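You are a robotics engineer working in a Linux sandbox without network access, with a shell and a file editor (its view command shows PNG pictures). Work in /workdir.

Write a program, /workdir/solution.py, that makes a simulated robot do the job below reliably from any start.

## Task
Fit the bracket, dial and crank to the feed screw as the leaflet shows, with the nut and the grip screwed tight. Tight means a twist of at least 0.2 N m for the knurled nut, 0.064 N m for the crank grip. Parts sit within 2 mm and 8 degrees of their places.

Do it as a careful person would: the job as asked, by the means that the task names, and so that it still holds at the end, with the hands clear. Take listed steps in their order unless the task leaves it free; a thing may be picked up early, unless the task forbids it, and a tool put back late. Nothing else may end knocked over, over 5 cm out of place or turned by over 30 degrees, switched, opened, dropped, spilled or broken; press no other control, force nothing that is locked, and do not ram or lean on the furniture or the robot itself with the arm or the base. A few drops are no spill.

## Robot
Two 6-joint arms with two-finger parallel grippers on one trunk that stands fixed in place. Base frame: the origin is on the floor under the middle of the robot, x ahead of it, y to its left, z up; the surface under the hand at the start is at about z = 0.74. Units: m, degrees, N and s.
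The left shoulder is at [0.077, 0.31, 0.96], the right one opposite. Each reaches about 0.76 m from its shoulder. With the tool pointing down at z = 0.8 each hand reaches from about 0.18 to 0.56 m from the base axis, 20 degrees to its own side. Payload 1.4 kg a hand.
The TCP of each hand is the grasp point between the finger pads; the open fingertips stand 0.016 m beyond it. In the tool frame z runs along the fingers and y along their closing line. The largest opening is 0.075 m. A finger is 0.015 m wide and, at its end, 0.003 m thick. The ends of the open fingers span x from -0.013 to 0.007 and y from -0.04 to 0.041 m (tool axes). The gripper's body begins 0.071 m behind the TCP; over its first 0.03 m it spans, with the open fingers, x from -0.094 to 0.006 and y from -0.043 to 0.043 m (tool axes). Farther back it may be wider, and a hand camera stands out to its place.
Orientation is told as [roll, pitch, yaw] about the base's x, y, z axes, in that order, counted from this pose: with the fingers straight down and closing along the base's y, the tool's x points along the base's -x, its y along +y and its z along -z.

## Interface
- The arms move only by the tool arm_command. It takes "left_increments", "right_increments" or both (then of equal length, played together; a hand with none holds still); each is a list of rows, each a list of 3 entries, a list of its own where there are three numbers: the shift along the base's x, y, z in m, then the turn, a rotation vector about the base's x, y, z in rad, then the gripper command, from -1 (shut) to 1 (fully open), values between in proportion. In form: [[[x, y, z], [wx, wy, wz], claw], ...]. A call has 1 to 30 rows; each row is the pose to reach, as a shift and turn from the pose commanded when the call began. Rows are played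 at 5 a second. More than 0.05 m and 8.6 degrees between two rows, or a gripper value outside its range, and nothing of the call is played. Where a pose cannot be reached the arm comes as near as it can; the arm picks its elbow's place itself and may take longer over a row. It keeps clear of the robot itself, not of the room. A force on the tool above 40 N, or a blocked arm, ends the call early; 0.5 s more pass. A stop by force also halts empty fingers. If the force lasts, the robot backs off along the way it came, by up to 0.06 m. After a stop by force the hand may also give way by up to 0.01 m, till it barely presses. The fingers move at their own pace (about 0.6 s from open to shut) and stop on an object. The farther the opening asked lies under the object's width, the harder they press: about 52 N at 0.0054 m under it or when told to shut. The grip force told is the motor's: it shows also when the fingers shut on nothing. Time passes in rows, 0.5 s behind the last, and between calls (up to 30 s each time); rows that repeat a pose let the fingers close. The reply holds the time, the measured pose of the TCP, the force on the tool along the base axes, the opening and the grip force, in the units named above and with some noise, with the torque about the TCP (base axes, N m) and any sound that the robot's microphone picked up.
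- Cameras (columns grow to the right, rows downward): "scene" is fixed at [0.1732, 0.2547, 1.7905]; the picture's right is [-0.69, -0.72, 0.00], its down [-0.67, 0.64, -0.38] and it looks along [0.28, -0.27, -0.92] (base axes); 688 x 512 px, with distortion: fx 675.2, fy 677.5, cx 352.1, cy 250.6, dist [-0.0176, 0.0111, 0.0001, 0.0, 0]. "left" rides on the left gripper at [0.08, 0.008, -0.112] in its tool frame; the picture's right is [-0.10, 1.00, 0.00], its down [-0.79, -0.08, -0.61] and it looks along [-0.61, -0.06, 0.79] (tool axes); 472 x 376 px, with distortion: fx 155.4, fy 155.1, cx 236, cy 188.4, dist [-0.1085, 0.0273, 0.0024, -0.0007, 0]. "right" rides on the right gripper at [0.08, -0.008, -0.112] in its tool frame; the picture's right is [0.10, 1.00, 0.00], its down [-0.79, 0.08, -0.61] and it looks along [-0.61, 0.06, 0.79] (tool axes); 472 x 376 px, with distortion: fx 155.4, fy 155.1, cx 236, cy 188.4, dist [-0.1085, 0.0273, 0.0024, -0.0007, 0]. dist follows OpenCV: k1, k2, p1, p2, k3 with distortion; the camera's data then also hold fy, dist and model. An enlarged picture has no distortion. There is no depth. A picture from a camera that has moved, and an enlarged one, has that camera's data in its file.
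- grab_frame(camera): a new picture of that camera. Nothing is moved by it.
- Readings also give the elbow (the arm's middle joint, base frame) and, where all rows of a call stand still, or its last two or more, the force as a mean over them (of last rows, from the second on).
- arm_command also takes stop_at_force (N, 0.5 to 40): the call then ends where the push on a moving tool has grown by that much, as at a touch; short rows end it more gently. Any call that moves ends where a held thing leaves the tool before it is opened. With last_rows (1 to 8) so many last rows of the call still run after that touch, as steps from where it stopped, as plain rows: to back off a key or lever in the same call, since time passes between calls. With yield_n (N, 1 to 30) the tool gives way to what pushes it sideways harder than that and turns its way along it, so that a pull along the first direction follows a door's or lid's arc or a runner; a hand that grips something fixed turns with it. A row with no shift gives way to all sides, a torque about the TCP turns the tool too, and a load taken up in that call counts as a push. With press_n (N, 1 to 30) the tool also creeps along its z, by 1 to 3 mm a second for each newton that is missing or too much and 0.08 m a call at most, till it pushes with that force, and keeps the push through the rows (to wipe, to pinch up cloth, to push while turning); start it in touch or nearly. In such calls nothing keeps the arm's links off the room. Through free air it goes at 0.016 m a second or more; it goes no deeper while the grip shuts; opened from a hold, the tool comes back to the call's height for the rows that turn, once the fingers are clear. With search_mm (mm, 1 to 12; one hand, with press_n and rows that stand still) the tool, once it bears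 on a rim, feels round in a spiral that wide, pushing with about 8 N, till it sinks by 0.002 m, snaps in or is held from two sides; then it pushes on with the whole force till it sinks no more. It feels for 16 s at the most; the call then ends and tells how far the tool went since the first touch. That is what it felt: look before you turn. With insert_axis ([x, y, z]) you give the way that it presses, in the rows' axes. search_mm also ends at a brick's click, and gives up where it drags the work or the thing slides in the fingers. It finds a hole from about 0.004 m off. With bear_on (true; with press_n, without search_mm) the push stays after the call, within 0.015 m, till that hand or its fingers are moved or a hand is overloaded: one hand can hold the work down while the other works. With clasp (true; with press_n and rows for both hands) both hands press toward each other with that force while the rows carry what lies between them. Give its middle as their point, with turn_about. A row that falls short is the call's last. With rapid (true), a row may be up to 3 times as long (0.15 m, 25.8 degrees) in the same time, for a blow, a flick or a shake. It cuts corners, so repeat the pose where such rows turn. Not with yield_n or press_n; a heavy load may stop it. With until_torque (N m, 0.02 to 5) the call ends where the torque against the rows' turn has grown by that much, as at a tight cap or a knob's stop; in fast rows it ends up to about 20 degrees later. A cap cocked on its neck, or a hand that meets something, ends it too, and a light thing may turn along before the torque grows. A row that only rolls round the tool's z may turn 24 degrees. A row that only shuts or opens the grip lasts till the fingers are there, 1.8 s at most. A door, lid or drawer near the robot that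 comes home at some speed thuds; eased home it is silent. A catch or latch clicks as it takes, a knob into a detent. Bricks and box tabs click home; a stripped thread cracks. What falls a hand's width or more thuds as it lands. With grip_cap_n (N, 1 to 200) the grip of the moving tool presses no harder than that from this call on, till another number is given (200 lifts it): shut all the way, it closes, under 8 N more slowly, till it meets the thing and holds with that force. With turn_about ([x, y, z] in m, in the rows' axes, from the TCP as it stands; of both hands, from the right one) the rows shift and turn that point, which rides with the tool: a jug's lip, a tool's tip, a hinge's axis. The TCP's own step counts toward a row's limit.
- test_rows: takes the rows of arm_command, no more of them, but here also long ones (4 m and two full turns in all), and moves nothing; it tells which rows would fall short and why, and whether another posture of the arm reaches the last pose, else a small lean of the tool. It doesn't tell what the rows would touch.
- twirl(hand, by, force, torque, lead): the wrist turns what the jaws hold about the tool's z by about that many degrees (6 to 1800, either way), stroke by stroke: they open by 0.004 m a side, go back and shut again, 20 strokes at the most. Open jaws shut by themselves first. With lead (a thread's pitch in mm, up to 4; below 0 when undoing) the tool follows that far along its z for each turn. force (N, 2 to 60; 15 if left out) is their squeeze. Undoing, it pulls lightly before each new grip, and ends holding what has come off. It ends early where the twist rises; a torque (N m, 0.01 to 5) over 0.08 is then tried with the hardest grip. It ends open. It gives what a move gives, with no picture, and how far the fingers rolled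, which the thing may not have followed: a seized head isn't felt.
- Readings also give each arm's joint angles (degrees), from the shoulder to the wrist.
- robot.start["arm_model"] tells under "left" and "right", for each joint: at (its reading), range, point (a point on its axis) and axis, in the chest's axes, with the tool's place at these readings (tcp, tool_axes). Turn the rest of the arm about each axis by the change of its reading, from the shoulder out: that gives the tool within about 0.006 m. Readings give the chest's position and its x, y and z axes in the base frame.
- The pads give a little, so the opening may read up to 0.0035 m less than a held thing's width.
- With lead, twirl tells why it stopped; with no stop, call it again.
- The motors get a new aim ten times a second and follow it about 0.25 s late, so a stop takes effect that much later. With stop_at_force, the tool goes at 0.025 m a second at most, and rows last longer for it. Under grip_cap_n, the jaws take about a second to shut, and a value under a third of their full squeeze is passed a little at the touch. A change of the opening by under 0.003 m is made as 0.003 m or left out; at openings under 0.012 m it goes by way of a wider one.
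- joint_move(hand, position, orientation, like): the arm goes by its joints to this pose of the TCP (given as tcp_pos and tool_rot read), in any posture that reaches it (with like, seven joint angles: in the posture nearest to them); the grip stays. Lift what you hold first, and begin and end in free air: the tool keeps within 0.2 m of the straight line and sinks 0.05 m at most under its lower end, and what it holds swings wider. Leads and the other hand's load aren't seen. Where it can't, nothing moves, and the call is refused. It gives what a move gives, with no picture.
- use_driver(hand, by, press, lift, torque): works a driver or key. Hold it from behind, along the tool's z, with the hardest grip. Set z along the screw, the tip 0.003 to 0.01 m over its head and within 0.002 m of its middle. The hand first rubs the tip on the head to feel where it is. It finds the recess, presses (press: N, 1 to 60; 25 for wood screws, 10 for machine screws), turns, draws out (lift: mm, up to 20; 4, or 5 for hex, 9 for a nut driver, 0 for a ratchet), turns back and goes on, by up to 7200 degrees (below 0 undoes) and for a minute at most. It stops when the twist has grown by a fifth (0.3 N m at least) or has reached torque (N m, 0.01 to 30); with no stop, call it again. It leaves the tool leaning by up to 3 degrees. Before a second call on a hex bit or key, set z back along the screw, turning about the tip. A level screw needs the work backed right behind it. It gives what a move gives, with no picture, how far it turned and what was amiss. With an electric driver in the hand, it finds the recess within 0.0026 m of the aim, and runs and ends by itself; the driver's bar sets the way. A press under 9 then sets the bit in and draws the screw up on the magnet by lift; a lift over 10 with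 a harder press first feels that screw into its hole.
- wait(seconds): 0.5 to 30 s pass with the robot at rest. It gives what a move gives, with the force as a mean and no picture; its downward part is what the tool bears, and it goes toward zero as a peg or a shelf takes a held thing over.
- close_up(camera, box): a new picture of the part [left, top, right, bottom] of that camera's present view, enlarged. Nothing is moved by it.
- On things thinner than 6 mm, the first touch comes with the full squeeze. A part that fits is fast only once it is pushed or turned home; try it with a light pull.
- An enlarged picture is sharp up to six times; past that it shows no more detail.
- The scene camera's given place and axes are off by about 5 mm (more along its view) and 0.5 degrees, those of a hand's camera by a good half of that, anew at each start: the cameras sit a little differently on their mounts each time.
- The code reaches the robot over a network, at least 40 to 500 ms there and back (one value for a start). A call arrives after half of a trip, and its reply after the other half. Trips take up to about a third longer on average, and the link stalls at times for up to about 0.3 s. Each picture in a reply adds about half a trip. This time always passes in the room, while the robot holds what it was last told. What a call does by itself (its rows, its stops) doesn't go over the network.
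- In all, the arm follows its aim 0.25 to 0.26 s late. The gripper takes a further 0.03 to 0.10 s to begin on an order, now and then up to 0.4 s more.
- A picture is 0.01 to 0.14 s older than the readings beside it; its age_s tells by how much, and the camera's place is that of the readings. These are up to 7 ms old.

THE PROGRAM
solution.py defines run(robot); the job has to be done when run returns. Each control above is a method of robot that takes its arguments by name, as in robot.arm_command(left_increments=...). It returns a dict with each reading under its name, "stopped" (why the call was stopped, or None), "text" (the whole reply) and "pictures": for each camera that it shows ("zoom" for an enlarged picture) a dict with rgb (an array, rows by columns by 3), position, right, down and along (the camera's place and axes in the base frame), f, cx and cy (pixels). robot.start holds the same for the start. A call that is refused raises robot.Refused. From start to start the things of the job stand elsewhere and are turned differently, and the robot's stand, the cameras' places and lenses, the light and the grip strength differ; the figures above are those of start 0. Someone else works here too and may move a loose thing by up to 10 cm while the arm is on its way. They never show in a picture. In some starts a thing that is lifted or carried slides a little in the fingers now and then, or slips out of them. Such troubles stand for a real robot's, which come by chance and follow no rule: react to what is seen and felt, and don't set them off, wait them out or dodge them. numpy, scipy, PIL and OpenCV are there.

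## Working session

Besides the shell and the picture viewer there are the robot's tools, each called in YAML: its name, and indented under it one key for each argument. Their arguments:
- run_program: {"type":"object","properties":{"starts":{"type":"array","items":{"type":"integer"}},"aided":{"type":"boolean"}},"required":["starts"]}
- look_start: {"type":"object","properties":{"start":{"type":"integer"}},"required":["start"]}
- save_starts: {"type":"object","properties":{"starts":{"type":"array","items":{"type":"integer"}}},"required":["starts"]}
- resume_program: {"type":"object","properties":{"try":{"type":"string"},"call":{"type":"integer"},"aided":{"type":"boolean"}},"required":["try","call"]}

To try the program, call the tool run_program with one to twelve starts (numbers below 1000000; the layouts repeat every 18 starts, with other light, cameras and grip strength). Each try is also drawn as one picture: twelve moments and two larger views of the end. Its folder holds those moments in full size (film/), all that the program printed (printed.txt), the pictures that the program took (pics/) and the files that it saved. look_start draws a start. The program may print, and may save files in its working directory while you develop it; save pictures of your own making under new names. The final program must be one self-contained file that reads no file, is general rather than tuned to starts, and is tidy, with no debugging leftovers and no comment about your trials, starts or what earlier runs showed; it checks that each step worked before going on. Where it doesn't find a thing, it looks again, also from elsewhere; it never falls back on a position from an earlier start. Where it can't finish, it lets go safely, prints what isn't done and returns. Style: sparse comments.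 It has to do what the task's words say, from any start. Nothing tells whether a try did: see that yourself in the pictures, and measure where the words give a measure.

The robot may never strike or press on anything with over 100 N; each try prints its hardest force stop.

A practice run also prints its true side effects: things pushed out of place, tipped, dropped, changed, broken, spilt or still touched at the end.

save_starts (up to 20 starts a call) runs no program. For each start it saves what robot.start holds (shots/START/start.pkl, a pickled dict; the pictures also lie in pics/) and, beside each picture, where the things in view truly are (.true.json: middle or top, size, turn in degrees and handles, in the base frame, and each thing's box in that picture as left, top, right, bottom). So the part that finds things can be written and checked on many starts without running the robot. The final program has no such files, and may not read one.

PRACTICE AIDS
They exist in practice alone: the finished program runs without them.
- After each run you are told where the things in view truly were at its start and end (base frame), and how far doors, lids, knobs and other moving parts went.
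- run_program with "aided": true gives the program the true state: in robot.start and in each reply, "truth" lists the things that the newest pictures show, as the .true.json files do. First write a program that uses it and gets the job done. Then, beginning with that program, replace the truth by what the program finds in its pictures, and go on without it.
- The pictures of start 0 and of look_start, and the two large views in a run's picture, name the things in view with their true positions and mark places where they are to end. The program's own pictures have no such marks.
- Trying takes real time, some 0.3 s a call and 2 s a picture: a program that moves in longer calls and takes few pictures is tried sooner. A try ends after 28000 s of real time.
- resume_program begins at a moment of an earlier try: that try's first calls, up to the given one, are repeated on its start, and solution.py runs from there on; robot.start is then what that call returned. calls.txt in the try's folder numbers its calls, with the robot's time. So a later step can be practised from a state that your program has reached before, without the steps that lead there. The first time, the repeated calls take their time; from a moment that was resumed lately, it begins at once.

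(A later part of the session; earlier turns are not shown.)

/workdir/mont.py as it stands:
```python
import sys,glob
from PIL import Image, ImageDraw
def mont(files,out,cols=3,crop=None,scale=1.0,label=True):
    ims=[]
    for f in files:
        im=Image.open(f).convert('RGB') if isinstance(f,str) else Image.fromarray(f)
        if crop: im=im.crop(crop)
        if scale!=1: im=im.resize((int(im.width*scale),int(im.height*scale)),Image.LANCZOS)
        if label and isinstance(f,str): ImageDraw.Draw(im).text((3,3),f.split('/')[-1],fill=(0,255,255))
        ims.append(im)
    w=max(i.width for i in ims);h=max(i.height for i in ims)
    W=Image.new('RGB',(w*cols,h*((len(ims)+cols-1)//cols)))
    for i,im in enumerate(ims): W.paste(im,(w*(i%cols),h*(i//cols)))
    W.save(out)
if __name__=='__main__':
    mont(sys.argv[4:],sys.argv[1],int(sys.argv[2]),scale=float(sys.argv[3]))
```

```bash
cd /workdir && cat src/h_work.py | sed -n 1,330p
```

```text
class Handler(Planner):
    """Picks parts up, measures them in the hand and sets them down."""

    def glide(self, arm, goal, step=0.005, within=1.2 * MM, clear=False):
        """Goes to a pose nearly above or below, trimming the lag on the way. False if it is held up.

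        clear: the way is known to be free."""
        level = raised(goal, max(0, arm.pose[2, 3] - goal[2, 3]))
        off = gap(level, arm.pose)
        if norm(off[:2]) > 0.008 or norm(off[3:]) > 0.07:
            arm.follow([level], 0.01, 0.05)
        aim = arm.readings([goal])[0]
        drop = aim[2, 3] - arm.read[2, 3]
        count = int(abs(drop) / step) + 1
        for k in range(1, count + (7 if clear else 4)):
            want = raised(aim, -drop * max(1 - k / count, 0))
            move = gap(want, arm.read)
            if k > count and norm(move[:3] * [1, 1, 0.4 if clear else 0.8]) < within:
                break
            if norm(move[:3]) > 0.03 or norm(move[3:]) > 0.12:
                return False
            for again in range(4):
                if arm.steer(want, 0 if again or k > count else drop / count):
                    return False
                note("  glide", arm.pose[2, 3] - BOARD_TOP, gap(want, arm.read), gap(arm.command, arm.read)[:3], arm.force / 1e3, round(np.degrees(arm.q[2])))
                off = gap(arm.read, want)
                if clear or (drop > 0 or off[2] < 0.003) and (again or not arm.load or norm(off[:2]) < 1.3 * MM):
                    break
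                if again == 3 or again and gap(arm.read, arm.command)[2] > 0.006:
                    return False
        return arm.read[2, 3] - aim[2, 3] < 0.0025

    def in_sight(self, arm, tool, part, pose):
        """The share of a part at that pose that no other thing hides from a hand's camera."""
        arm.lens.T = tool @ arm.mount
        return arm.lens.clear(apply(pose, part.kind.shape.edges[::3, 0]), self.screens(part, pose)).mean()

    def find_held(self, arm, part, views, loose, pivots, others):
        """Updates how a part sits between the fingers; it may have slid or pivoted there."""
        pose, (across, axis, along) = arm.pose @ arm.held, arm.pose[:3, :3].T

        def attempt(turns, slides):
            guesses = [nudge(pose, np.r_[across * a + along * b, axis * turn], apply(arm.pose, PAD))
                       for turn in turns for a in slides for b in slides]
            return locate(views, part.kind.shape, guesses, 0.006, spread(loose, loose, 0.2, 0.2), others, axis * pivots)

        T, support = attempt([0], [0])
        for enough, step, slides in [(0.68, 0.035, [0]), (0.58, 0.15, np.arange(-2, 3) * 0.009)]:
            if support < enough and pivots > 0.03:
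                wider = attempt(np.arange(-4, 5) * step, slides)
                if wider[1] > max(support + 0.05, 0.55):
                    T, support = wider
        note("held", support, gap(T, pose), "at", apply(inv(self.base), T[:3, 3]), tilt_of(T), views=views, bodies=[(part.kind.shape, T), *others])
        if support > 0.48:
            part.pose, arm.held = T, inv(arm.pose) @ T
        return support > 0.48

    def in_hand(self, arm, part, pivots=0.05):
        part.pose = arm.pose @ arm.held
        view = self.dress(arm.zoom(part.corners(0.008)), arm)
        seen = self.find_held(arm, part, [view], 2, pivots, self.screens(part, part.pose))
        if seen and part.kind is NUT and 45 < tilt_of(part.pose) < 135 and (pose := read_boss(view, part.pose)) is not part.pose:
            part.pose, arm.held = pose, inv(arm.pose) @ pose
            raise Trouble("the nut lies the other way round")
        return seen

    def overlook(self, arm, tool, part, carried=False):
        """The lowest pose above a grasp from which the hand's camera has the part in sight."""
        poses = [arm.above(tool, rise) for rise in (0.035, 0.06, 0.08)]
        shown = [self.in_sight(arm, T, part, T @ arm.held if carried else part.pose) for T in poses]
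        return poses[np.argmax(np.minimum(shown, 0.85))]

    def approach(self, arm, part, G):
        """Brings the open fingers round a part."""
        kind, threaded = part.kind, self.threaded(part)
        arm.jaws(gape(kind) * MM)
        self.travel(arm, arm.above(part.pose @ G, 0.035) if threaded else self.overlook(arm, part.pose @ G, part))
        self.look(arm)
        if not threaded:
            view = self.dress(arm.zoom(part.corners(0.015)), arm)
            pose, support = self.measure(view, part, 0.012, tilt=nearest_rest(kind, part.pose))
            if support < (0.45 if norm(gap(pose, part.pose)[:3]) < 0.003 else 0.55):
                part.doubted += (part.middle,) * (part.tries > 1)
                raise Lost(f"the {kind.name} isn't where it was")
            if not kind.period:
                pose = pose @ frame(R=rot_z(yaw_of(inv(pose) @ part.pose)))
            moved, part.pose = gap(pose, part.pose), pose
            note("moved", moved)
            if norm(moved[:3]) > 0.015 or norm(moved[3:]) > 0.25:
                raise Trouble(f"the {kind.name} lies otherwise than it seemed")
        if gap(arm.pose, part.pose @ G)[2] > 0.045:
            arm.follow([raised(part.pose @ G, 0.025)], 0.01, 0.05)
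        for again in (False, True):
            free = self.glide(arm, part.pose @ G, 0.008)
            arm.held = inv(arm.pose) @ part.pose
            hidden = not threaded and self.in_sight(arm, arm.pose, part, part.pose) < 0.5
            seen = hidden or self.in_hand(arm, part, 0.02) or threaded
            off = gap(arm.pose, part.pose @ G)[:3]
            if not seen or again and not free and off[2] > 0.004:
                raise Lost(f"the fingers didn't get round the {kind.name}")
            if norm(off * [1, 1, 2]) < 2.5 * MM:
                break

    def close_on(self, arm, part):
        arm.jaws(0, grip_cap_n=25)
        by_faces = abs(arm.pose[:3, 1] @ part.pose[:3, 2]) > 0.7
        widths = [part.kind.height] if by_faces else [part.kind.width, part.kind.flange]
        note("width", arm.width * 1e3, self.robot.last[arm.side + "_grasp_force"])
        if not any(-5 < arm.width / MM - width < 3 for width in widths if width):
            raise Lost(f"the fingers didn't close on the {part.kind.name}")
        arm.load, arm.held = part, inv(arm.pose) @ part.pose

    def take(self, arm, part, G):
        self.approach(arm, part, G)
        self.close_on(arm, part)
        part.home = part.pose
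        if not self.threaded(part):
            arm.held[1, 3] -= apply(inv(arm.pose), part.middle)[1]
            arm.follow([raised(arm.pose, 0.02), self.overlook(arm, arm.pose, part, True)], 0.01)
            if not self.in_hand(arm, part):
                raise Trouble(f"the {part.kind.name} sits oddly in the fingers")
        note("grasp miss", gap(arm.held, inv(G)))

    def let_go(self, arm):
        kind, arm.load = arm.load.kind if arm.load else None, None
        arm.jaws(max(gape(kind) * MM if kind else 0, min(arm.width + 0.014 * (arm.claw < -0.9), 0.075)))

    def release(self, arm, rise):
        self.let_go(arm)
        arm.follow([arm.above(arm.pose, rise)], 0.02)

    def set_down(self, arm, target):
        part = arm.load
        for shift in np.array([(0, 0), (-1.5, 0), (1.5, 0), (0, 1.5), (0, -1.5)]) * MM:
            self.travel(arm, raised(target, 0.02) @ inv(arm.held))
            self.look(arm)
            self.in_hand(arm, part)
            self.glide(arm, nudge(target, np.r_[shift, 0.5 * MM, 0, 0, 0]) @ inv(arm.held), within=1.5 * MM)
            if part.kind is GRIP:
                self.in_hand(arm, part)
            note("set down", gap(part.pose, target))
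            if gap(part.pose, target)[2] < 0.005:
                break
        self.let_go(arm)
        arm.follow([raised(arm.pose, 0.02), self.overlook(arm, arm.pose, part)], 0.02)
        view = self.dress(arm.zoom(part.corners(0.02)), arm)
        part.pose, support = self.measure(view, part, 0.012, tilt=nearest_rest(part.kind, target))
        truth(self, TRUE[part.kind])
        if support < 0.55:
            raise Lost(f"the {part.kind.name} didn't stay where it was set down")

    def lift_off(self, arm):
        """Raises a held part that is on or over its place till it is free."""
        part = arm.load
        if norm(gap(part.pose, self.seat(part))[:2]) < 0.02:
            free = raised(arm.pose, max(0.005, BOARD_TOP + entry(part) + 0.008 - part.pose[2, 3]))
            self.glide(arm, free, clear=True, within=0.004)
            arm.follow([arm.above(free, 0.012)], 0.01)

    def put_aside(self, arm):
        """Frees a hand that holds a part."""
        part, G = arm.load, inv(arm.held)
        if self.threaded(part, 0.004 if part.kind in THREADS else 0.008):
            part.lost = True
            return self.release(arm, 0.2 - part.seat)
        self.lift_off(arm)
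        if part.kind is GRIP and tilt_of(part.home) < 10 and self.pick_ease(arm, part, [part.home @ G])[0] > -2:
            return self.set_down(arm, part.home)
        for tilt, spot in product([*stable_tilts(part.kind), None], self.free_spots(part)[:40]):
            for _, target in self.puts(arm, part, G, spot, [tilt]):
                return self.set_down(arm, target)
        self.set_down(arm, part.home)

    def hand_over(self, giver):
        """Turns a held part over by passing it to the other hand, which sets it down."""
        part = giver.load
        plan = self.plan_handover(giver)
        taker = plan.arm
        note("HANDOVER", plan.merit, plan.target[:3, 3], tilt_of(plan.target), "pitch", tilt_of(plan.grasp @ frame(R=TOOL_DOWN)))

        def tool(back):
            return part.pose @ plan.grasp @ frame([0, 0, -back])

        self.park(taker)
        taker.jaws(gape(part.kind) * MM)
        self.travel(giver, plan.target @ inv(giver.held))
        self.look(giver)
        self.in_hand(giver, part)
        self.travel(taker, tool(0.04), polite=True)
        self.look(taker)
        try:
            for back in (0.02, 0, 0):
                view = self.dress(taker.zoom(part.corners(0.012)), taker)
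                pose, support = locate([view], part.kind.shape, [part.pose], 0.01, spread(3, 3, 1.5, 1.5))
                note("offered", support, gap(pose, part.pose), view=view, bodies=[(part.kind.shape, pose)])
                if support < 0.5:
                    raise Trouble(f"the {part.kind.name} can't be made out in the other hand")
                part.pose = pose
                if norm(gap(tool(back), taker.pose)[:3]) > 0.008 and taker.follow([tool(back)], 0.008, 0.05):
                    raise Trouble(f"the {taker.side} hand can't get at the {part.kind.name}")
                taker.trim(tool(back))
            self.close_on(taker, part)
            self.let_go(giver)
        finally:
            empty = taker if giver.load else giver
            self.let_go(empty)
            empty.follow([empty.pose @ frame([0, 0, -0.045])], 0.01)
        if not self.in_hand(taker, part):
            raise Trouble(f"the {part.kind.name} sits oddly in the fingers")
        self.put_aside(taker)


class Arc:
    """The way of a hand round a part on its thread, with the turns at which a stroke pauses."""

    def __init__(self, arm, grasp, base, yaws, door, foot):
        self.arm, self.grasp, self.axes = arm, grasp, base[:3, :3]
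        self.yaw = self.door = door     # the turn at which the hand can come and go
        self.stops = np.linspace(yaws[0], yaws[-1], int((yaws[0] - yaws[-1]) / 40) + 2)
        self.feet = np.tile(foot, (len(self.stops), 1))     # where the hand finds the part from each
        self.idle = np.zeros(len(self.stops))               # the twist that the joints' friction shows there

    def foot(self, yaw):
        return np.array([np.interp(-yaw, -self.stops, c) for c in self.feet.T])

    def tool(self, yaw):
        return frame(self.foot(yaw), self.axes @ rot_z(yaw)) @ self.grasp

    def turn(self, yaw, lift=0.0, sink=0.0):
        shares = np.linspace(0, 1, int(abs(yaw - self.yaw) / 6) + 2)
        poses = [raised(self.tool(self.yaw + s * (yaw - self.yaw)), lift * min(1, 2 - 2 * s) - s * sink) for s in shares]
        self.yaw, self.feet = yaw, self.feet - UP * sink
        return self.arm.swing(poses, hold=1)

    def twist(self):
        """The torque on the hand about the part's axis."""
        return self.arm.moment[2] + np.cross(self.arm.pose[:3, 3] - self.foot(self.yaw), self.arm.force)[2]


class Fitter(Handler):
    """Sets parts on the screw, with the free hand's camera watching from the side."""

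    def watch(self, arm, tools, point):
        """Brings the free hand's camera to where it sees the point across the working hand's line of sight."""
        helper, ahead = self.other(arm), heading_of(tools[0])
        poses = [helper.pose]
        for heading, far, high, pitch, squint in product(range(-110, 111, 20), (0.22, 0.27, 0.33), (0.03, 0.09),
                                                         (30, 50), (-35, 0, 35)):
            if heading * helper.sign < 35 and abs(wrap(heading - ahead, 180)) > 35:
                R = hand_axes(heading + squint, pitch)
                poses.append(frame(point + rot_z(heading) @ [-far, 0, high] - R @ helper.mount[:3, 3], R))
        rays = point - (poses @ helper.mount)[:, :3, 3]
        across = np.abs(np.cross(unit(rays), rot_z(ahead)[:, 0])[:, 2])
        merit = (across - 1.5 * np.linalg.norm(rays, axis=1) + 0.1 * np.minimum(helper.room(poses) - 5, 0)
                 + 20 * np.minimum(self.clearance(poses, hand_balls(75), np.r_[self.obstacles(), SPINDLE]) - 0.04, 0)
                 + 20 * np.minimum(self.apart(helper.balls(poses), arm.balls(tools)) - 0.065, 0))
        merit[0] += 0.15
        points = point + np.array(list(product((-1, 0, 1), (-1, 0, 1), (-2, -1, 0, 1)))) * 0.022
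        best = -np.inf, None
        for i in np.argsort(-merit)[:40]:
            helper.lens.T = poses[i] @ helper.mount
            best = max(best, (merit[i] + helper.lens.clear(points, [(hand(75), poses[i])]).mean(), i))
        note("watch", best[1], best[0], across[best[1]], norm(rays[best[1]]))
        if helper.opening < 70:
            helper.jaws(0.075)
        if best[1]:
            self.travel(helper, poses[best[1]], polite=True)
            self.look(helper)

    def register(self, view, shape, pose, others, reach, loose):
        """Sets a camera's place right by a thing whose place is known."""
        T, support = locate([view], shape, [pose], reach, loose, others, least=0.02)
        note("  sight", support, gap(T, pose)[:3])
        if support > 0.35:
            view.T = pose @ inv(T) @ view.T

    def sights(self, arms, part, points):
        """Enlarged pictures, each with its camera's place set right by the stack and then by what the part goes on."""
        stack = [p for p in self.parts if p.fitted and p is not part and p.kind not in (CRANK, WASHER, GRIP)]
        whole = Group([(SCREW, np.eye(4)), *((p.kind.shape, inv(self.base) @ p.pose) for p in stack)])
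        rest = [(BOARD, self.base), *(p.body for p in self.parts if p.pose is not None and p not in stack)]
        if part.kind in THREADS:
            points = np.r_[points, apply(self.base, [(x, y, 0.138) for x in (-0.02, 0.02) for y in (-0.02, 0.02)])]
        for a in arms:
            if np.abs(a.q - a.fixes[-1][0]).max() > 0.35:
                self.look(a)
        views = [self.dress(a.zoom(points), a) for a in arms]
        for v in views:
            self.register(v, whole, self.base, rest, 0.004, spread(1.5, 1.5, 0.01, 0.01))
        shape, pose = SCREW, self.base
        if part.kind is GRIP:
            self.find_standing(self.crank, views)
            shape, pose = self.crank.body
        for v in views:
            others = [b for b in self.landmarks() + self.bodies() if b[0] is not shape]
            self.register(v, shape, pose, others, 0.001, spread(0.5, 0.2, 0.01, 0.01))
        return views

    def gauge(self, arm, pivots):
        """Measures the held part against what it goes on, from both hands. Returns by how much it was off."""
        part = arm.load
        part.pose = arm.pose @ arm.held
        before, mouth = gap(part.pose, self.seat(part)), np.r_[self.seat(part)[:2, 3], BOARD_TOP + entry(part)]
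        points = np.r_[part.corners(0.006), [mouth, np.r_[mouth[:2], min(mouth[2], part.pose[2, 3]) - 0.025]]]
        views = self.sights([arm, self.other(arm)], part, points)
        stack = [(SCREW, self.base), *(p.body for p in self.parts if p.fitted)]
        seen = self.find_held(arm, part, views, 3, pivots, stack)
        truth(self, TRUE[part.kind])
        if not seen and not self.threaded(part):
            raise Trouble(f"the {part.kind.name} can't be made out over its place")
        return norm((gap(part.pose, self.seat(part)) - before)[:3])

    def find_standing(self, part, views, fall=0.0):
        """Measures a part that stands on the screw and may have fallen by up to `fall`. False if it isn't seen."""
        kind, others = part.kind, self.landmarks() + self.bodies(part)

        def attempt(guesses, reach, shift, z, tilt):
            return locate(views, kind.shape, guesses, reach, spread(shift, z, tilt, 4 if kind.period else 0), others)

        pose, support = attempt([raised(part.pose, -d) @ frame(R=rot_z(turn)) for d in np.linspace(0, fall, int(fall / 0.004) + 1)
                                 for turn in (range(-9, 10, 2) if kind.period else [0])], 0.004, 0.7, 3, 2)
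        if support < 0.75:
            seated = attempt([self.seat(part, yaw_of(inv(self.base) @ pose))], 0, 0.7, 0.7, 2)
            cocked = attempt([nudge(pose, np.r_[0, 0, 0, rot_z(way)[:, 0] * lean])
                              for way in range(0, 360, 45) for lean in (0.07, 0.14)], 0.004, 2, 3, 3)
            note("  first, seated, cocked", support, seated[1], cocked[1])
            pose, support = max((pose, support), seated, (cocked[0], cocked[1] - 0.08), key=lambda f: f[1])
        note("inspect", kind.name, support, gap(pose, self.seat(part)), views=views, bodies=[(kind.shape, pose)])
```

```bash
cd /workdir && cat src/h_work.py | sed -n 330,580p
```

```text
        note("inspect", kind.name, support, gap(pose, self.seat(part)), views=views, bodies=[(kind.shape, pose)])
        truth(self, TRUE[kind])
        if support > 0.52:
            part.pose = pose
        return support > 0.52

    def inspect(self, part, arms, fall=0.0):
        views = self.sights(arms, part, np.r_[part.corners(0.008), part.corners(0.008) - UP * fall])
        return self.find_standing(part, views, fall)

    def release_height(self, arm, yaw):
        """How low the held part's foot can go before it or the fingertips meet something."""
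        part = arm.load
        if part.kind in THREADS:
            return entry(part) - 5.5 * MM
        if part.kind is CRANK and abs(wrap(yaw + 90)) > 10:
            return 0.1645
        x, y, z = apply(inv(arm.held), FINGER_CORNER)
        aside = np.hypot(np.hypot(x, y) / MM, part.kind.width / 2)
        under = [p.seat + top * MM for p in self.parts if p.fitted for _, r, top in p.kind.bulk if r > aside - 3]
        return max(part.seat, max(under, default=0) + MM - z) + 0.5 * MM

    def check_hold(self, arm, yaw):
        part = arm.load
        if self.place_ease(arm, part, [self.seat(part, yaw) @ inv(arm.held)])[0] < -3:
            raise Trouble(f"the {part.kind.name} has shifted too far in the fingers")

    def lower(self, arm, yaw):
        """Takes the held part down to where it can be let go, backing off and measuring anew where it catches."""
        part, top = arm.load, entry(arm.load) + 0.006
        narrows = 0.158 if part.kind in (DIAL, FIBRE) else 0.171    # just over where the bore becomes a close fit

        def go(height, shift=(0, 0), **options):
            pose = nudge(self.seat(part, yaw), np.r_[shift, height - part.seat, 0, 0, 0])
            return self.glide(arm, pose @ inv(arm.held), **options)

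        # A touch from above drives the soft hand forward, so the aim is a little short.
        shifts = np.array([(-0.6, 0), (-0.6, 0), (-1.4, 0), (0.3, 0), (-0.6, 0.8), (-0.6, -0.8)]) * MM
        for tries, shift in enumerate(shifts @ rot_z(heading_of(arm.pose))[:2, :2].T):
            start = min(top, part.pose[2, 3] - BOARD_TOP + 0.011 * (tries > 0))
            for _ in range(3):
                self.check_hold(arm, yaw)
                go(start, shift, within=MM, clear=start > entry(part) + 0.004)
                if self.gauge(arm, 0.05 if start > entry(part) else 0.02) < 1.5 * MM:
                    break
            low = self.release_height(arm, yaw)
            for height in [narrows, low] if low + 0.004 < narrows < start - 0.004 else [low]:
                go(height, shift, within=1.5 * MM)
                self.gauge(arm, 0)
                aside = norm(gap(part.pose, self.seat(part))[:2])
                foot = part.pose[2, 3] - BOARD_TOP
                slack = 0.02 if foot < 0.146 else 0.003     # on the plain shaft it slides the last bit by itself
                if foot > height + slack or height == low and aside > 0.002:
                    note("BLOCKED", foot, height, aside * 1e3)
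                    break
                if height > low and aside > 0.0013:
                    go(height, shift)
            else:
                return
        raise Trouble(f"the {part.kind.name} won't go down")

    def bring(self, arm, target):
        """Takes the held part to its place and as far down as the fingers can go. Returns its turn there."""
        part, yaw = arm.load, yaw_of(inv(self.base) @ target)
        threaded = self.threaded(part)
        height = part.pose[2, 3] - BOARD_TOP + MM if threaded else entry(part) + 0.02

        def tool(z, turn=yaw):
            return raised(self.seat(part, turn), z - part.seat) @ inv(arm.held)

        self.check_hold(arm, yaw)
        if threaded:
            now = yaw_of(inv(self.base) @ part.pose)
            yaw = now + wrap(yaw - now) if part.kind.period else now
            path = [tool(height, turn) for turn in np.linspace(now, yaw, 8)]
        else:
            self.travel(arm, tool(height))
            self.look(arm)
            path = [tool(height)]
        self.watch(arm, [*path[::-1], tool((height + part.seat) / 2, yaw), tool(part.seat, yaw)],
                   raised(self.seat(part), entry(part) - part.seat)[:3, 3])
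        if threaded:
            arm.follow(path, 0.01, 0.06)
        self.gauge(arm, 0.05)
        self.lower(arm, yaw)
        return yaw

    def try_thread(self, arm):
        """Whether the held grip meets a thread in the crank; from the crank's wrong face it sinks right in."""
        grip, crank = arm.load, self.crank
        yaws = self.sweep(arm, grip, inv(arm.held))
        if len(yaws) < 8:
            raise Trouble("the grip can't be turned in this hold")
        yaw = self.bring(arm, self.seat(grip, yaws[-3]))
        self.glide(arm, raised(self.seat(grip, yaw), -0.004) @ inv(arm.held), 0.003)
        self.gauge(arm, 0)
        z = apply(inv(crank.pose), grip.pose[:3, 3])[2]
        note("PROBE", z * 1e3, grip.pose[2, 3] - BOARD_TOP, arm.force / 1e3)
        arm.swing([raised(self.seat(grip, yaw + s * (yaws[0] - yaw)), (4 + 4 * s) * MM) @ inv(arm.held)
                   for s in np.linspace(0, 1, 20)], hold=1)
        truth(self, "grip")
        self.lift_off(arm)
        truth(self, "crank arm")
        if z > 0.009:
            raise Trouble("the grip didn't go into the crank")
        return z > grip.seat - crank.seat + 0.002

    def slide_on(self, arm, target):
        part, yaw = arm.load, self.bring(arm, target)
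        if part.kind in THREADS:
            self.start_thread(arm, yaw)
        self.release(arm, 0.2 - (part.pose[2, 3] - BOARD_TOP) if part.kind is not GRIP else 0.035)
        self.check_seat(part, [arm] if part.kind in THREADS else self.arms)

    def check_seat(self, part, arms):
        seat = self.seat(part, yaw_of(inv(self.base) @ part.pose))
        part.pose = raised(seat, part.pose[2, 3] - seat[2, 3])
        fall = 0 if part.kind in THREADS else max(0, part.pose[2, 3] - seat[2, 3])
        if not self.inspect(part, arms, fall) or part.pose[2, 3] < seat[2, 3] - 0.006:
            raise Lost(f"the {part.kind.name} isn't seen on the screw")
        yaw, off = yaw_of(inv(self.base) @ part.pose), gap(part.pose, seat)
        askew = part.kind.period and abs(wrap(yaw + 90, part.kind.period)) > 8
        cocked = tilt_of(part.pose) > (7 if part.kind in (CRANK, WASHER) else 4)
        if part.kind not in THREADS and max(norm(off[:2]), abs(off[2])) < 0.002 and not askew and not cocked:
            part.pose, part.fitted = self.seat(part, yaw), True

    def start_thread(self, arm, yaw):
        """Gives the held part a first bit of a turn, so that it stands when let go."""
        part, G = arm.load, inv(arm.held)
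        self.park(self.other(arm))
        yaws = self.sweep(arm, part, G)
        turn = float(np.clip(wrap(yaw - yaws[-1] - 90) + 90, 5, 70)) if len(yaws) else 5
        height, lead = self.release_height(arm, yaw) - part.seat, THREADS[part.kind].lead
        poses = [raised(self.seat(part, yaw - t), height - lead * t / 180) @ G for t in np.linspace(0, turn, 12)]
        arm.swing(poses, hold=1)
        note("start thread", turn, "M", arm.moment, arm.force / 1e3)
        self.let_go(arm)
        arm.swing([raised(T, 0.002) for T in poses[::-1]], hold=1)
        truth(self, TRUE[part.kind])

    def sight_foot(self, arc, part, yaw):
        """By how much the part stands off where the arc has it."""
        arm, foot = arc.arm, arc.foot(yaw)
        arm.held = inv(arm.pose) @ frame(foot, self.base[:3, :3])
        return part.pose[:3, 3] - foot if self.in_hand(arm, part, 0) else np.zeros(3)

    def feel_out(self, part):
        """Takes the open fingers round a part once, noting where it shows and what the bare turn takes."""
        arm, G, yaws = self.plan_strokes(part)
        note("strokes", arm.side, tilt_of(G @ frame(R=TOOL_DOWN)), yaws[0], yaws[-1])
        self.park(self.other(arm))
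        height = part.pose[2, 3] - BOARD_TOP - part.seat
        room = arm.room([raised(self.seat(part, yaw) @ G, height + 0.035) for yaw in yaws])
        door = yaws[np.argmax(np.minimum(room, 6) - 0.01 * np.arange(len(yaws)))]
        part.pose = raised(self.seat(part, door), height)
        self.approach(arm, part, G)
        arc = Arc(arm, G, self.base, yaws, door, part.pose[:3, 3])
        arm.jaws((gape(part.kind) + 6) * MM)
        for i, yaw in enumerate(arc.stops):
            arc.turn(yaw)
            arc.idle[i] = arc.twist()
            arc.feet[i:] += self.sight_foot(arc, part, yaw)
            note(" dry", yaw, arc.idle[i], apply(inv(self.base), arc.feet[i]))
        return arc

    def stroke(self, arc, part):
        """Grips the part and turns it till the arc ends or it resists. Returns the last twist, and the stops passed."""
        arm, kind, thread = arc.arm, part.kind, THREADS[part.kind]
        arc.turn(arc.stops[0], lift=0.003)
        arc.feet += 0.6 * np.clip(self.sight_foot(arc, part, arc.yaw), -0.003, 0.003)
        arm.trim(arc.tool(arc.yaw))
        arm.jaws(0, grip_cap_n=thread.squeeze)
        if abs(arm.width / MM - kind.width) > 4:
            raise Trouble(f"the fingers missed the {kind.name}")
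        for i, yaw in enumerate(arc.stops[1:], 1):
            sink = thread.lead * (arc.yaw - yaw) / 360
            stopped = arc.turn(yaw, sink=sink)
            twist = arc.twist() - arc.idle[i]
            note("  piece", i, "twist", twist, "w", arm.width * 1e3, gap(arc.tool(yaw), arm.pose), arm.force / 1e3, stopped)
            if stopped or twist > 0.05 + 0.4 * thread.tight:
                arc.feet += UP * sink
                break
        arm.jaws((gape(kind) + 6) * MM)
        return twist, i

    def screw_down(self, part):
        """Turns a part home stroke by stroke, till it resists again and again with the twist asked."""
        kind, thread = part.kind, THREADS[part.kind]
        arc = self.feel_out(part)
        twists = []
        for _ in range(int(0.014 / thread.lead * 360 / np.ptp(arc.stops))):
            twist, passed = self.stroke(arc, part)
            truth(self, TRUE[kind])
            twists = [*twists, twist] if passed == 1 else []
            if len(twists) >= 6:
                break
        arc.turn(arc.door, lift=0.003)
        part.pose = raised(self.seat(part), arc.feet[:, 2].mean() - BOARD_TOP - part.seat)
        seen = self.inspect(part, [arc.arm])
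        self.release(arc.arm, 0.035)
        note("twists", twists)
        if not seen or part.pose[2, 3] - BOARD_TOP - part.seat > 0.0018 or max(twists, default=0) < thread.tight:
            raise Trouble(f"the {kind.name} isn't tight yet")
        part.pose, part.fitted = self.seat(part), True

    def find_handle(self, arm):
        """Measures the turn of the crank with its grip on. False if it isn't seen."""
        crank, grip = self.crank, self.parts[-1]
        whole = Group([(CRANK.shape, np.eye(4)), (GRIP.shape, frame([THROW, 0, grip.seat - crank.seat]))])
        views = self.sights([arm], crank, np.r_[crank.corners(0.006), grip.corners(0.006)])
        others = self.landmarks() + [p.body for p in self.parts if p not in (crank, grip)]
        pose, support = max((locate(views, whole, [self.seat(crank, yaw)], 0, spread(0.4, 0.4, 0.3, 3), others)
                             for yaw in range(-99, -83, 3)), key=lambda f: f[1])
        note("handle", support, gap(pose, self.seat(crank)), views=views, bodies=[(whole, pose)])
        if support > 0.5:
            crank.pose = self.seat(crank, yaw_of(inv(self.base) @ pose))
        return support > 0.5

    def centre_crank(self):
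        """Tightening drags the crank through its play on the square; this pushes it back by its grip."""
        crank, grip = self.crank, self.parts[-1]
        forward = self.base[:3, 0]

        def miss():
            return np.radians(-90 - yaw_of(inv(self.base) @ crank.pose)) * THROW

        if miss() < 1.2 * MM:
            return
        arm, G, yaws = self.plan_strokes(grip)
        room = np.minimum(*(arm.room([nudge(self.seat(grip, yaw) @ G, np.r_[shift, 0, 0, 0]) for yaw in yaws])
                            for shift in (UP * 0.035, forward * 0.035)))
        yaw = yaws[np.argmax(np.minimum(room, 5) + 3 * np.abs(np.sin(np.radians(yaws))))]
        grip.pose = self.seat(grip, yaw)
        self.approach(arm, grip, G)
        for excess in np.minimum(np.arange(0.016, 0.052, 0.004), 0.032):
            seen = self.find_handle(arm)
            note("centre", excess, miss() * 1e3)
            truth(self, "grip")
            if not seen or miss() < 1.2 * MM:
                break
            grip.pose = self.seat(grip, yaw)
            arm.trim(grip.pose @ G)
            arm.jaws(0, grip_cap_n=THREADS[GRIP].squeeze)
            start, way = arm.command, miss()
            shifts = np.r_[np.linspace(0, way + excess, 10), np.linspace(way + excess, way, 4)]
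            arm.play([nudge(start, np.r_[forward * shift, 0, 0, 0]) for shift in shifts], hold=1)
            arm.jaws((gape(GRIP) + 6) * MM)
        self.release(arm, 0.035)
```

```bash
cd /workdir && cat src/g_plan.py
```

```text
def gape(kind):
    """How wide the fingers open for a part, in mm."""
    return round(max(kind.width, kind.flange) + 14)


def grasp(kind, yaw, pitch):
    """The tool in a part's frame, with the pads' ends on the part's axis."""
    R = hand_axes(yaw, pitch)
    beyond = 0 if pitch > 55 else 4 if kind.height > 24 else 1
    point = rot_z(yaw) @ [beyond, 0, kind.hold + 7.6] + [22 * (kind is CRANK), 0, 0]
    return frame(point * MM - R @ PAD, R)


def side_grasps(kind, pose, pitch):
    """The ways to take up a part that lies on its side: across it from either end, or by its faces."""
    down, tilt = bearing(-pose[2, :2]), tilt_of(pose)
    across = [grasp(kind, down, tilt + pitch), grasp(kind, down, tilt - pitch) @ frame(R=rot_z(180))]
    middle = np.array([22 * (kind is CRANK), 0, kind.height / 2]) * MM
    faces = [nudge(G, np.r_[0, 0, 0, pose[2, :3] * np.pi / 2], middle) for G in across]
    if kind is CRANK:
        return [frame([x, 0, 0]) @ G for x in (-0.038, 0.022) for G in faces if x * G[0, 2] < 0.002]
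    if kind is GRIP:
        return [raised(G, z) for z in (0, 0.009, -0.009, 0.017) for G in across]
    return across if kind is HUB else across + faces


def dip(tool, floor):
    """How much higher a hand has to be for its fingertips to clear a floor."""
    return max(0, floor + 0.6 * MM - apply(tool, [FINGER_CORNER, (-0.005, 0, 0.016)])[:, 2].min())


@dataclass
class Plan:
    merit: float
    arm: Arm
    grasp: np.ndarray
    target: np.ndarray      # where the part is to go
    ferry: bool = False     # whether that is only a halt on the board


class Planner(Bench):
    """Chooses hand, lean and heading by reach and room."""

    def ease(self, arm, poses, lift, opening, blocks):
        """How well the hand can be at each pose and lifted above it; 0 is just enough, 10 is plenty."""
        both = [*poses, *(raised(T, lift) for T in poses)]
        room = arm.room(both) - np.repeat([3, 0.5], len(poses))
        clear = np.minimum(self.clearance(both, hand_balls(opening), blocks),
                           self.limb_clearance(arm, arm.chain.solve(both)[0], blocks) - 0.005)
        return np.minimum(np.minimum(room * 0.8, 10), np.where(clear < 0, clear / MM, 4 + clear / MM)).reshape(2, -1).min(0)

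    def pick_ease(self, arm, part, poses):
        swerve = (0, 50, -50)[part.tries // 3 % 3]      # after some tries, come from another side
        aside = np.array([abs(wrap(heading_of(T) - bearing(T[:3, 3] - arm.chain.root) - swerve)) for T in poses])
        blocks = self.obstacles([part])
        if not self.threaded(part):
            blocks = np.r_[blocks, SPINDLE]
        return self.ease(arm, poses, 0.035, gape(part.kind), blocks) * (1 - aside / 600)

    def place_ease(self, arm, part, poses):
        """The ease of hand poses that hold a part on its seat."""
        top = part.pose[2, 3] - BOARD_TOP if self.threaded(part) else entry(part) + 0.015
        blocks = self.obstacles([p for p in self.parts if p.fitted or p is part])
        return self.ease(arm, poses, top + 0.005 - part.seat, gape(part.kind), blocks)

    def grasps(self, kind, pose, pitch, anyhow=False):
        """The ways to close on a part with the hand at about this lean. anyhow: also those that don't suit its place."""
        tilt = tilt_of(pose)
        yaws = range(0, 360, 180 if kind is CRANK else 10)
        if tilt > 135:
            lift = max(0, kind.height - 10 - kind.hold) * MM
            return [overturned(kind) @ raised(grasp(kind, yaw, pitch), lift) for yaw in yaws
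                    if kind is not BRACKET or abs(wrap(yaw, 180)) < 25]
        if tilt > 45:
            ways = side_grasps(kind, pose, pitch) if anyhow else [grasp(kind, bearing(-pose[2, :2]), tilt + pitch)]
        else:
            along = (0, -0.034, -0.022, -0.011, 0.011, 0.02) if anyhow and kind is CRANK else [0]
            ways = [frame([x, 0, 0]) @ grasp(kind, yaw, pitch) for x in along for yaw in yaws]
        foot = apply(inv(self.base), [*pose[:2, 3], lowest(kind, pose)])
        floor = foot[2] + BOARD_TOP if tilt > 45 or foot[2] < 0.003 else 0
        return [inv(pose) @ raised(pose @ G, dip(pose @ G, floor)) for G in ways]

    def yaws(self, part, G):
        """The turns that a part may be given on the screw."""
        if part.kind is BRACKET:
            return np.array([90, -90])
        if part.kind is CRANK:
            return np.array([-90] if self.threaded(part) else [-90, -115, -130, -150, -65, -50, -30])
        return np.arange(-120, 121, 10) - heading_of(G)

    def plan(self, part, pose):
        """The best way to take the part from that pose to the screw, or to the other hand if it has to be turned over."""
        kind, tilt, threaded = part.kind, tilt_of(pose), self.threaded(part)
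        if tilt > (45 if kind is CRANK else 135):
            return next(iter(self.picks(part, pose, (48, 35))), None)
        pitches = np.array([70, 80, 90]) - tilt if tilt > 45 else (45, 60, 72) if threaded else (45, 40, 52)
        best = Plan(-np.inf, None, None, None)
        for arm, pitch in product(self.arms, pitches):
            grasps = self.grasps(kind, pose, pitch)
            picks = self.pick_ease(arm, part, [pose @ G for G in grasps])
            for i in np.argsort(-picks)[:None if kind.period else 1]:
                if picks[i] < max(0, best.merit - 2):
                    break
                G = grasps[i]
                yaws = self.yaws(part, G)
                targets = [self.seat(part, yaw) for yaw in yaws]
                places = self.place_ease(arm, part, [T @ G for T in targets])
                aside = np.abs(wrap(yaws + heading_of(G) + 35 * arm.sign - 40 * (kind in THREADS)))
                merit = np.minimum(places, picks[i]) + 0.1 * (places + picks[i]) - 0.01 * aside - 0.05 * abs(pitch - pitches[0])
                if kind is CRANK:
                    merit += 4 * (yaws == -90)
                j = np.where(places >= 0, merit, -np.inf).argmax()
                if places[j] >= 0 and merit[j] > best.merit:
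                    best = Plan(merit[j], arm, G, targets[j])
        return best if best.arm else None

    def free_spots(self, part):
        """Empty patches of the board, the handiest first."""
        blocks = np.r_[self.obstacles([part]), SPINDLE]
        spots = np.array(list(product(np.arange(-0.14, 0.07, 0.035), np.arange(-0.315, 0.32, 0.035), [0.004])))
        size = max(part.kind.height / 2, *(abs(x) + r for x, r, _ in part.kind.bulk)) * MM
        spots = spots[self.distances(spots, blocks[blocks[:, 6] > MM]) > size + 0.012] * [1, 1, 0]
        return sorted(apply(self.base, spots), key=lambda p: 0.3 * norm(p - part.pose[:3, 3])
                      + min(abs(norm((p - a.chain.root)[:2]) - 0.36) for a in self.arms))

    def puts(self, arm, part, G, spot, tilts):
        """The ways to set a held part down at a spot with one of these tilts (None for any), as (ease, pose)."""
        poses = []
        for tilt, heading in product(tilts, range(-110, 111, 20)):
            if tilt is None or abs(G[2, 1]) > 0.7 and tilt == 90:
                pose = frame(spot, hand_axes(heading, 45)) @ inv(G)
                poses.append(raised(pose, BOARD_TOP - lowest(part.kind, pose)))
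            elif tilt % 180 == 0:
                pose = resting(part.kind, spot, 0, tilt)
                poses.append(nudge(pose, np.r_[0, 0, 0, UP * np.radians(heading - heading_of(pose @ G))]))
            else:
                # A nut that stood on its head is left leaning a little that way, and drops flat when let go.
                lean = 8 * (part.kind is NUT and tilt_of(part.pose) > 135)
                poses += [resting(part.kind, spot, heading + side, tilt + lean) @ frame(R=rot_z(side - heading_of(G)))
                          for side in (0, 180)]
        poses = [raised(T, min(dip(T @ G, BOARD_TOP), 0.004)) for T in poses]
        ease = self.pick_ease(arm, part, [T @ G for T in poses])
        return sorted(((e, T) for e, T in zip(ease, poses) if e >= 2), key=lambda p: -p[0])

    def picks(self, part, pose, pitches):
        """The best ways to take a part up, whatever is to follow."""
        found, short = [], min(0.006, np.ptp(apply(pose, part.kind.shape.edges[:, 0])[:, 2]) / 4)
        for arm in self.arms:
            grasps = [G for pitch in pitches for G in self.grasps(part.kind, pose, pitch, True)]
            ease = self.pick_ease(arm, part, [pose @ G for G in grasps])
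            if ease.max() < 3:      # cramped: one finger goes close by the part, or both stop short
                grasps = [G @ frame([0, y, z]) for G in grasps for y in (0, 0.004, -0.004) for z in (0, -short)]
                ease = self.pick_ease(arm, part, [pose @ G for G in grasps])
            found += [Plan(ease[i], arm, grasps[i], None) for i in np.argsort(-ease)[:3 if part.kind.period else 1]
                      if ease[i] > -4]
        return sorted(found, key=lambda p: -p.merit)

    def plan_ferry(self, part, tilts, pitches=(0, 15, 30, 45)):
        """A way to set the part down on the board with one of these tilts, so that it can go on from there."""
        picks, best = self.picks(part, part.pose, pitches)[:3], None
        for spot, pick in product(self.free_spots(part)[:40], picks):
            for put, target in self.puts(pick.arm, part, pick.grasp, spot, tilts)[:6]:
                ease = min(put, pick.merit + 3)
                if best and ease <= best.merit:
                    break
                onward = self.plan(part, target)
                if onward and (not best or onward.merit > best.merit):
                    best = Plan(min(ease, onward.merit), pick.arm, pick.grasp, target, True)
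                if best and best.merit >= min(6, pick.merit + 3):
                    return best
        return best

    def choose(self, part):
        """The plan for a part's next move: straight on where that is easy, else by way of a handier place."""
        kind, inverted = part.kind, tilt_of(part.pose) > 135
        if inverted and kind is NUT and (ferry := self.plan_ferry(part, [90], (52, 48))):
            return ferry
        plan = self.plan(part, part.pose)
        if not self.threaded(part) and (not plan or plan.merit < 1):
            ferry = self.plan_ferry(part, [t for t in stable_tilts(kind) if (t == 180) == inverted])
            if ferry and (not plan or ferry.merit > plan.merit + 1):
                return ferry
        if not plan:
            part.doubted += (part.middle,)
            raise Lost(f"no hand can take the {kind.name} where it lies")
        return plan

    def plan_handover(self, giver):
        """Where to hold a part out so that the other hand gets it from its top side, and that hand's grasp."""
        part, taker, opening = giver.load, self.other(giver), gape(giver.load.kind)
        balls, back, G = hand_balls(opening), frame([0, 0, -0.04]), inv(giver.held)

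        def swept(T):
            return np.concatenate([np.c_[apply(T @ frame([0, 0, -d]), balls[:, :3]), balls[:, 3]] for d in (0, 0.02, 0.04)])

        ways = [frame([x, 0, 0]) @ W for pitch in (10, 22, 34, 45) for W in self.grasps(part.kind, self.base, pitch)
                for x in ((-0.03, -0.022, 0.02) if part.kind is CRANK else (0,))]
        gaps = self.apart(np.array([swept(W) for W in ways]), swept(G))
        places = [(x, y, z) for x in (0.3, 0.37) for y in (-0.1, 0, 0.1) for z in (0.9, 0.96)]
        poses = np.array([frame(places[i % len(places)], R) for i, R in enumerate(Rotation.random(8000, part.tries).as_matrix())])
        blocks = np.r_[self.obstacles([part]), SPINDLE]

        def ease(arm, tools):
            both = np.concatenate([tools, tools @ back])
            q, room = arm.chain.solve(both)
            clear = np.minimum(self.clearance(both, balls, blocks), self.limb_clearance(arm, q, blocks))
            return np.minimum(room - 4, clear / MM - 10).reshape(2, -1).min(0)

        giving = ease(giver, poses @ G)
        poses, giving = poses[giving > 0], giving[giving > 0]
        best = Plan(0, None, None, None)
        for i in np.argsort(-gaps)[:40:2] if len(ways) > 40 else np.argsort(-gaps):
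            if gaps[i] < 0.002 or not len(poses):
                break
            merit = np.minimum(np.minimum(giving, ease(taker, poses @ ways[i])), min(gaps[i] / MM * 2, 20))
            for j in np.argsort(-merit)[:5]:
                limbs = giver.chain.limb(giver.chain.solve([poses[j] @ G])[0])
                if merit[j] > best.merit and self.apart(taker.balls([poses[j] @ ways[i]]), limbs)[0] > 0.04:
                    best = Plan(merit[j], taker, ways[i], poses[j])
        if not best.arm:
            raise Trouble(f"the {part.kind.name} can't be passed to the other hand")
        return best

    def sweep(self, arm, part, G):
        """The longest run of turns, falling, through which the hand can hold a part on its thread."""
        yaws = np.arange(130, -131, -5) - heading_of(G)
        poses = [self.seat(part, yaw) @ G for yaw in yaws]
        ease = self.ease(arm, poses, 0.01, gape(part.kind), self.obstacles([p for p in self.parts if p.fitted or p is part]))
        rates = np.abs(np.gradient(arm.chain.solve(poses)[0], axis=0)).max(1) / np.radians(5)
        good = yaws[(ease > 1) & (rates < 1.9)]
        return max(np.split(good, np.flatnonzero(np.diff(good) < -6) + 1), key=len)

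    def plan_strokes(self, part):
        """The hand, grasp and turns for screwing a part down."""
        options = [(arm, frame(np.array([1 + (pitch - 45) / 6, 0, -2]) * MM) @ grasp(part.kind, 0, pitch), pitch)
                   for pitch in (45, 55, 65, 75) for arm in self.arms]
        sweeps = [self.sweep(arm, part, G) for arm, G, _ in options]
        i = np.argmax([min(len(s), 29) - 0.1 * o[2] for s, o in zip(sweeps, options)])
        if len(sweeps[i]) < 8:
            raise Trouble(f"no hand can turn the {part.kind.name}")
        cut = max(0, len(sweeps[i]) - 29) // 2
        return *options[i][:2], sweeps[i][cut:cut + 29]
```

```bash
cd /workdir && awk '$2>330 && $2<472' runs/067_start307/calls.txt | awk '{printf "%s:%s:%s ", $1,$2,substr($4,1,3)}' | fold -w 200; echo; ls runs/067_start307/pics | grep png | sed -n '100,200p' | sed 's/.png//' | tr '\n' ' '
```

```text
296:331.5:arm 297:331.7:gra 298:331.8:clo 299:332.8:arm 300:333.8:arm 301:334.7:arm 302:335.7:arm 303:336.6:arm 304:336.7:clo 305:338.5:arm 306:340.4:arm 307:340.5:clo 308:346.0:arm 309:346.0:gra 310:
352.0:arm 311:352.0:gra 312:352.2:clo 313:352.2:clo 314:353.2:arm 315:354.1:arm 316:355.1:arm 317:356.0:arm 318:356.1:clo 319:356.2:clo 320:357.4:arm 321:358.3:arm 322:359.3:arm 323:360.2:arm 324:361.
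2:arm 325:362.1:arm 326:363.1:arm 327:363.1:clo 328:363.2:clo 329:364.4:arm 330:365.3:arm 331:366.3:arm 332:367.2:arm 333:368.2:arm 334:369.1:arm 335:369.2:clo 336:369.2:clo 337:370.6:arm 338:372.6:ar
m 339:372.6:clo 340:372.7:clo 341:374.6:arm 342:380.3:arm 343:384.1:arm 344:384.2:gra 345:384.3:clo 346:385.4:arm 347:386.3:arm 348:387.3:arm 349:388.2:arm 350:389.2:arm 351:390.1:arm 352:390.2:clo 35
3:392.0:arm 354:394.0:arm 355:394.0:clo 356:398.3:arm 357:398.3:gra 358:404.1:arm 359:404.1:gra 360:404.2:clo 361:404.3:clo 362:405.5:arm 363:406.4:arm 364:407.4:arm 365:407.4:clo 366:407.5:clo 367:40
8.7:arm 368:409.6:arm 369:410.6:arm 370:411.5:arm 371:412.5:arm 372:413.4:arm 373:413.5:clo 374:413.6:clo 375:414.8:arm 376:415.8:arm 377:415.8:clo 378:415.9:clo 379:417.2:arm 380:419.0:arm 381:419.1:
clo 382:419.1:clo 383:422.0:arm 384:425.9:arm 385:425.9:gra 386:426.1:clo 387:428.1:arm 388:429.0:arm 389:430.0:arm 390:430.9:arm 391:431.9:arm 392:433.8:arm 393:435.8:arm 394:435.9:clo 395:440.4:arm 
396:445.9:arm 397:446.1:gra 398:447.4:arm 399:451.1:arm 400:451.1:gra 401:451.2:clo 402:451.3:clo 403:452.5:arm 404:453.4:arm 405:454.4:arm 406:455.4:arm 407:455.4:clo 408:455.6:clo 409:456.8:arm 410:
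457.7:arm 411:458.7:arm 412:459.6:arm 413:459.7:clo 414:459.8:clo 415:460.9:arm 416:461.9:arm 417:462.8:arm 418:463.8:arm 419:463.8:clo 420:463.9:clo 421:465.1:arm 422:466.0:arm 423:466.1:clo 424:466.
1:clo 425:467.5:arm 426:469.1:arm 427:469.1:clo 428:469.2:clo 429:471.1:clo 430:471.2:clo 
285_zoom 290_zoom 291_zoom 302_zoom 303_zoom 307_zoom 308_zoom 312_left 313_zoom 320_zoom 323_zoom 328_left 329_zoom 333_left 334_zoom 340_zoom 343_zoom 346_left 348_right 349_zoom 350_zoom 355_zoom 356_zoom 364_zoom 365_zoom 373_zoom 374_zoom 377_zoom 378_zoom 383_left 384_zoom 391_zoom 394_zoom 396_left 398_right 399_zoom 400_zoom 405_zoom 406_zoom 413_zoom 414_zoom 417_zoom 418_zoom 421_zoom 422_zoom 425_right 426_zoom 435_zoom 438_right 442_left 443_zoom 444_zoom 449_zoom 450_zoom 455_zoom 456_zoom 461_zoom 462_zoom 465_zoom 466_zoom 469_zoom 470_zoom 471_zoom 472_zoom 476_left 477_zoom 478_zoom 479_zoom 480_zoom 482_left 483_zoom 484_zoom 485_zoom 488_right 489_zoom 493_left 494_zoom 497_right 498_zoom 503_right 506_right 507_zoom 509_right 510_zoom 511_zoom 512_zoom 513_zoom 514_zoom 515_zoom 517_right 518_zoom 521_left 522_zoom 523_zoom 524_zoom 526_left 527_zoom 528_zoom 529_zoom 532_left 533_zoom 
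```

```bash
cd /workdir/runs/067_start307/pics && python ../../../mont.py /workdir/m.png 4 0.55 435_zoom.png 443_zoom.png 444_zoom.png 449_zoom.png 450_zoom.png 455_zoom.png 456_zoom.png 461_zoom.png 462_zoom.png 465_zoom.png 466_zoom.png 469_zoom.png 470_zoom.png 471_zoom.png 472_zoom.png 476_left.png
```

```text
(no output)
```

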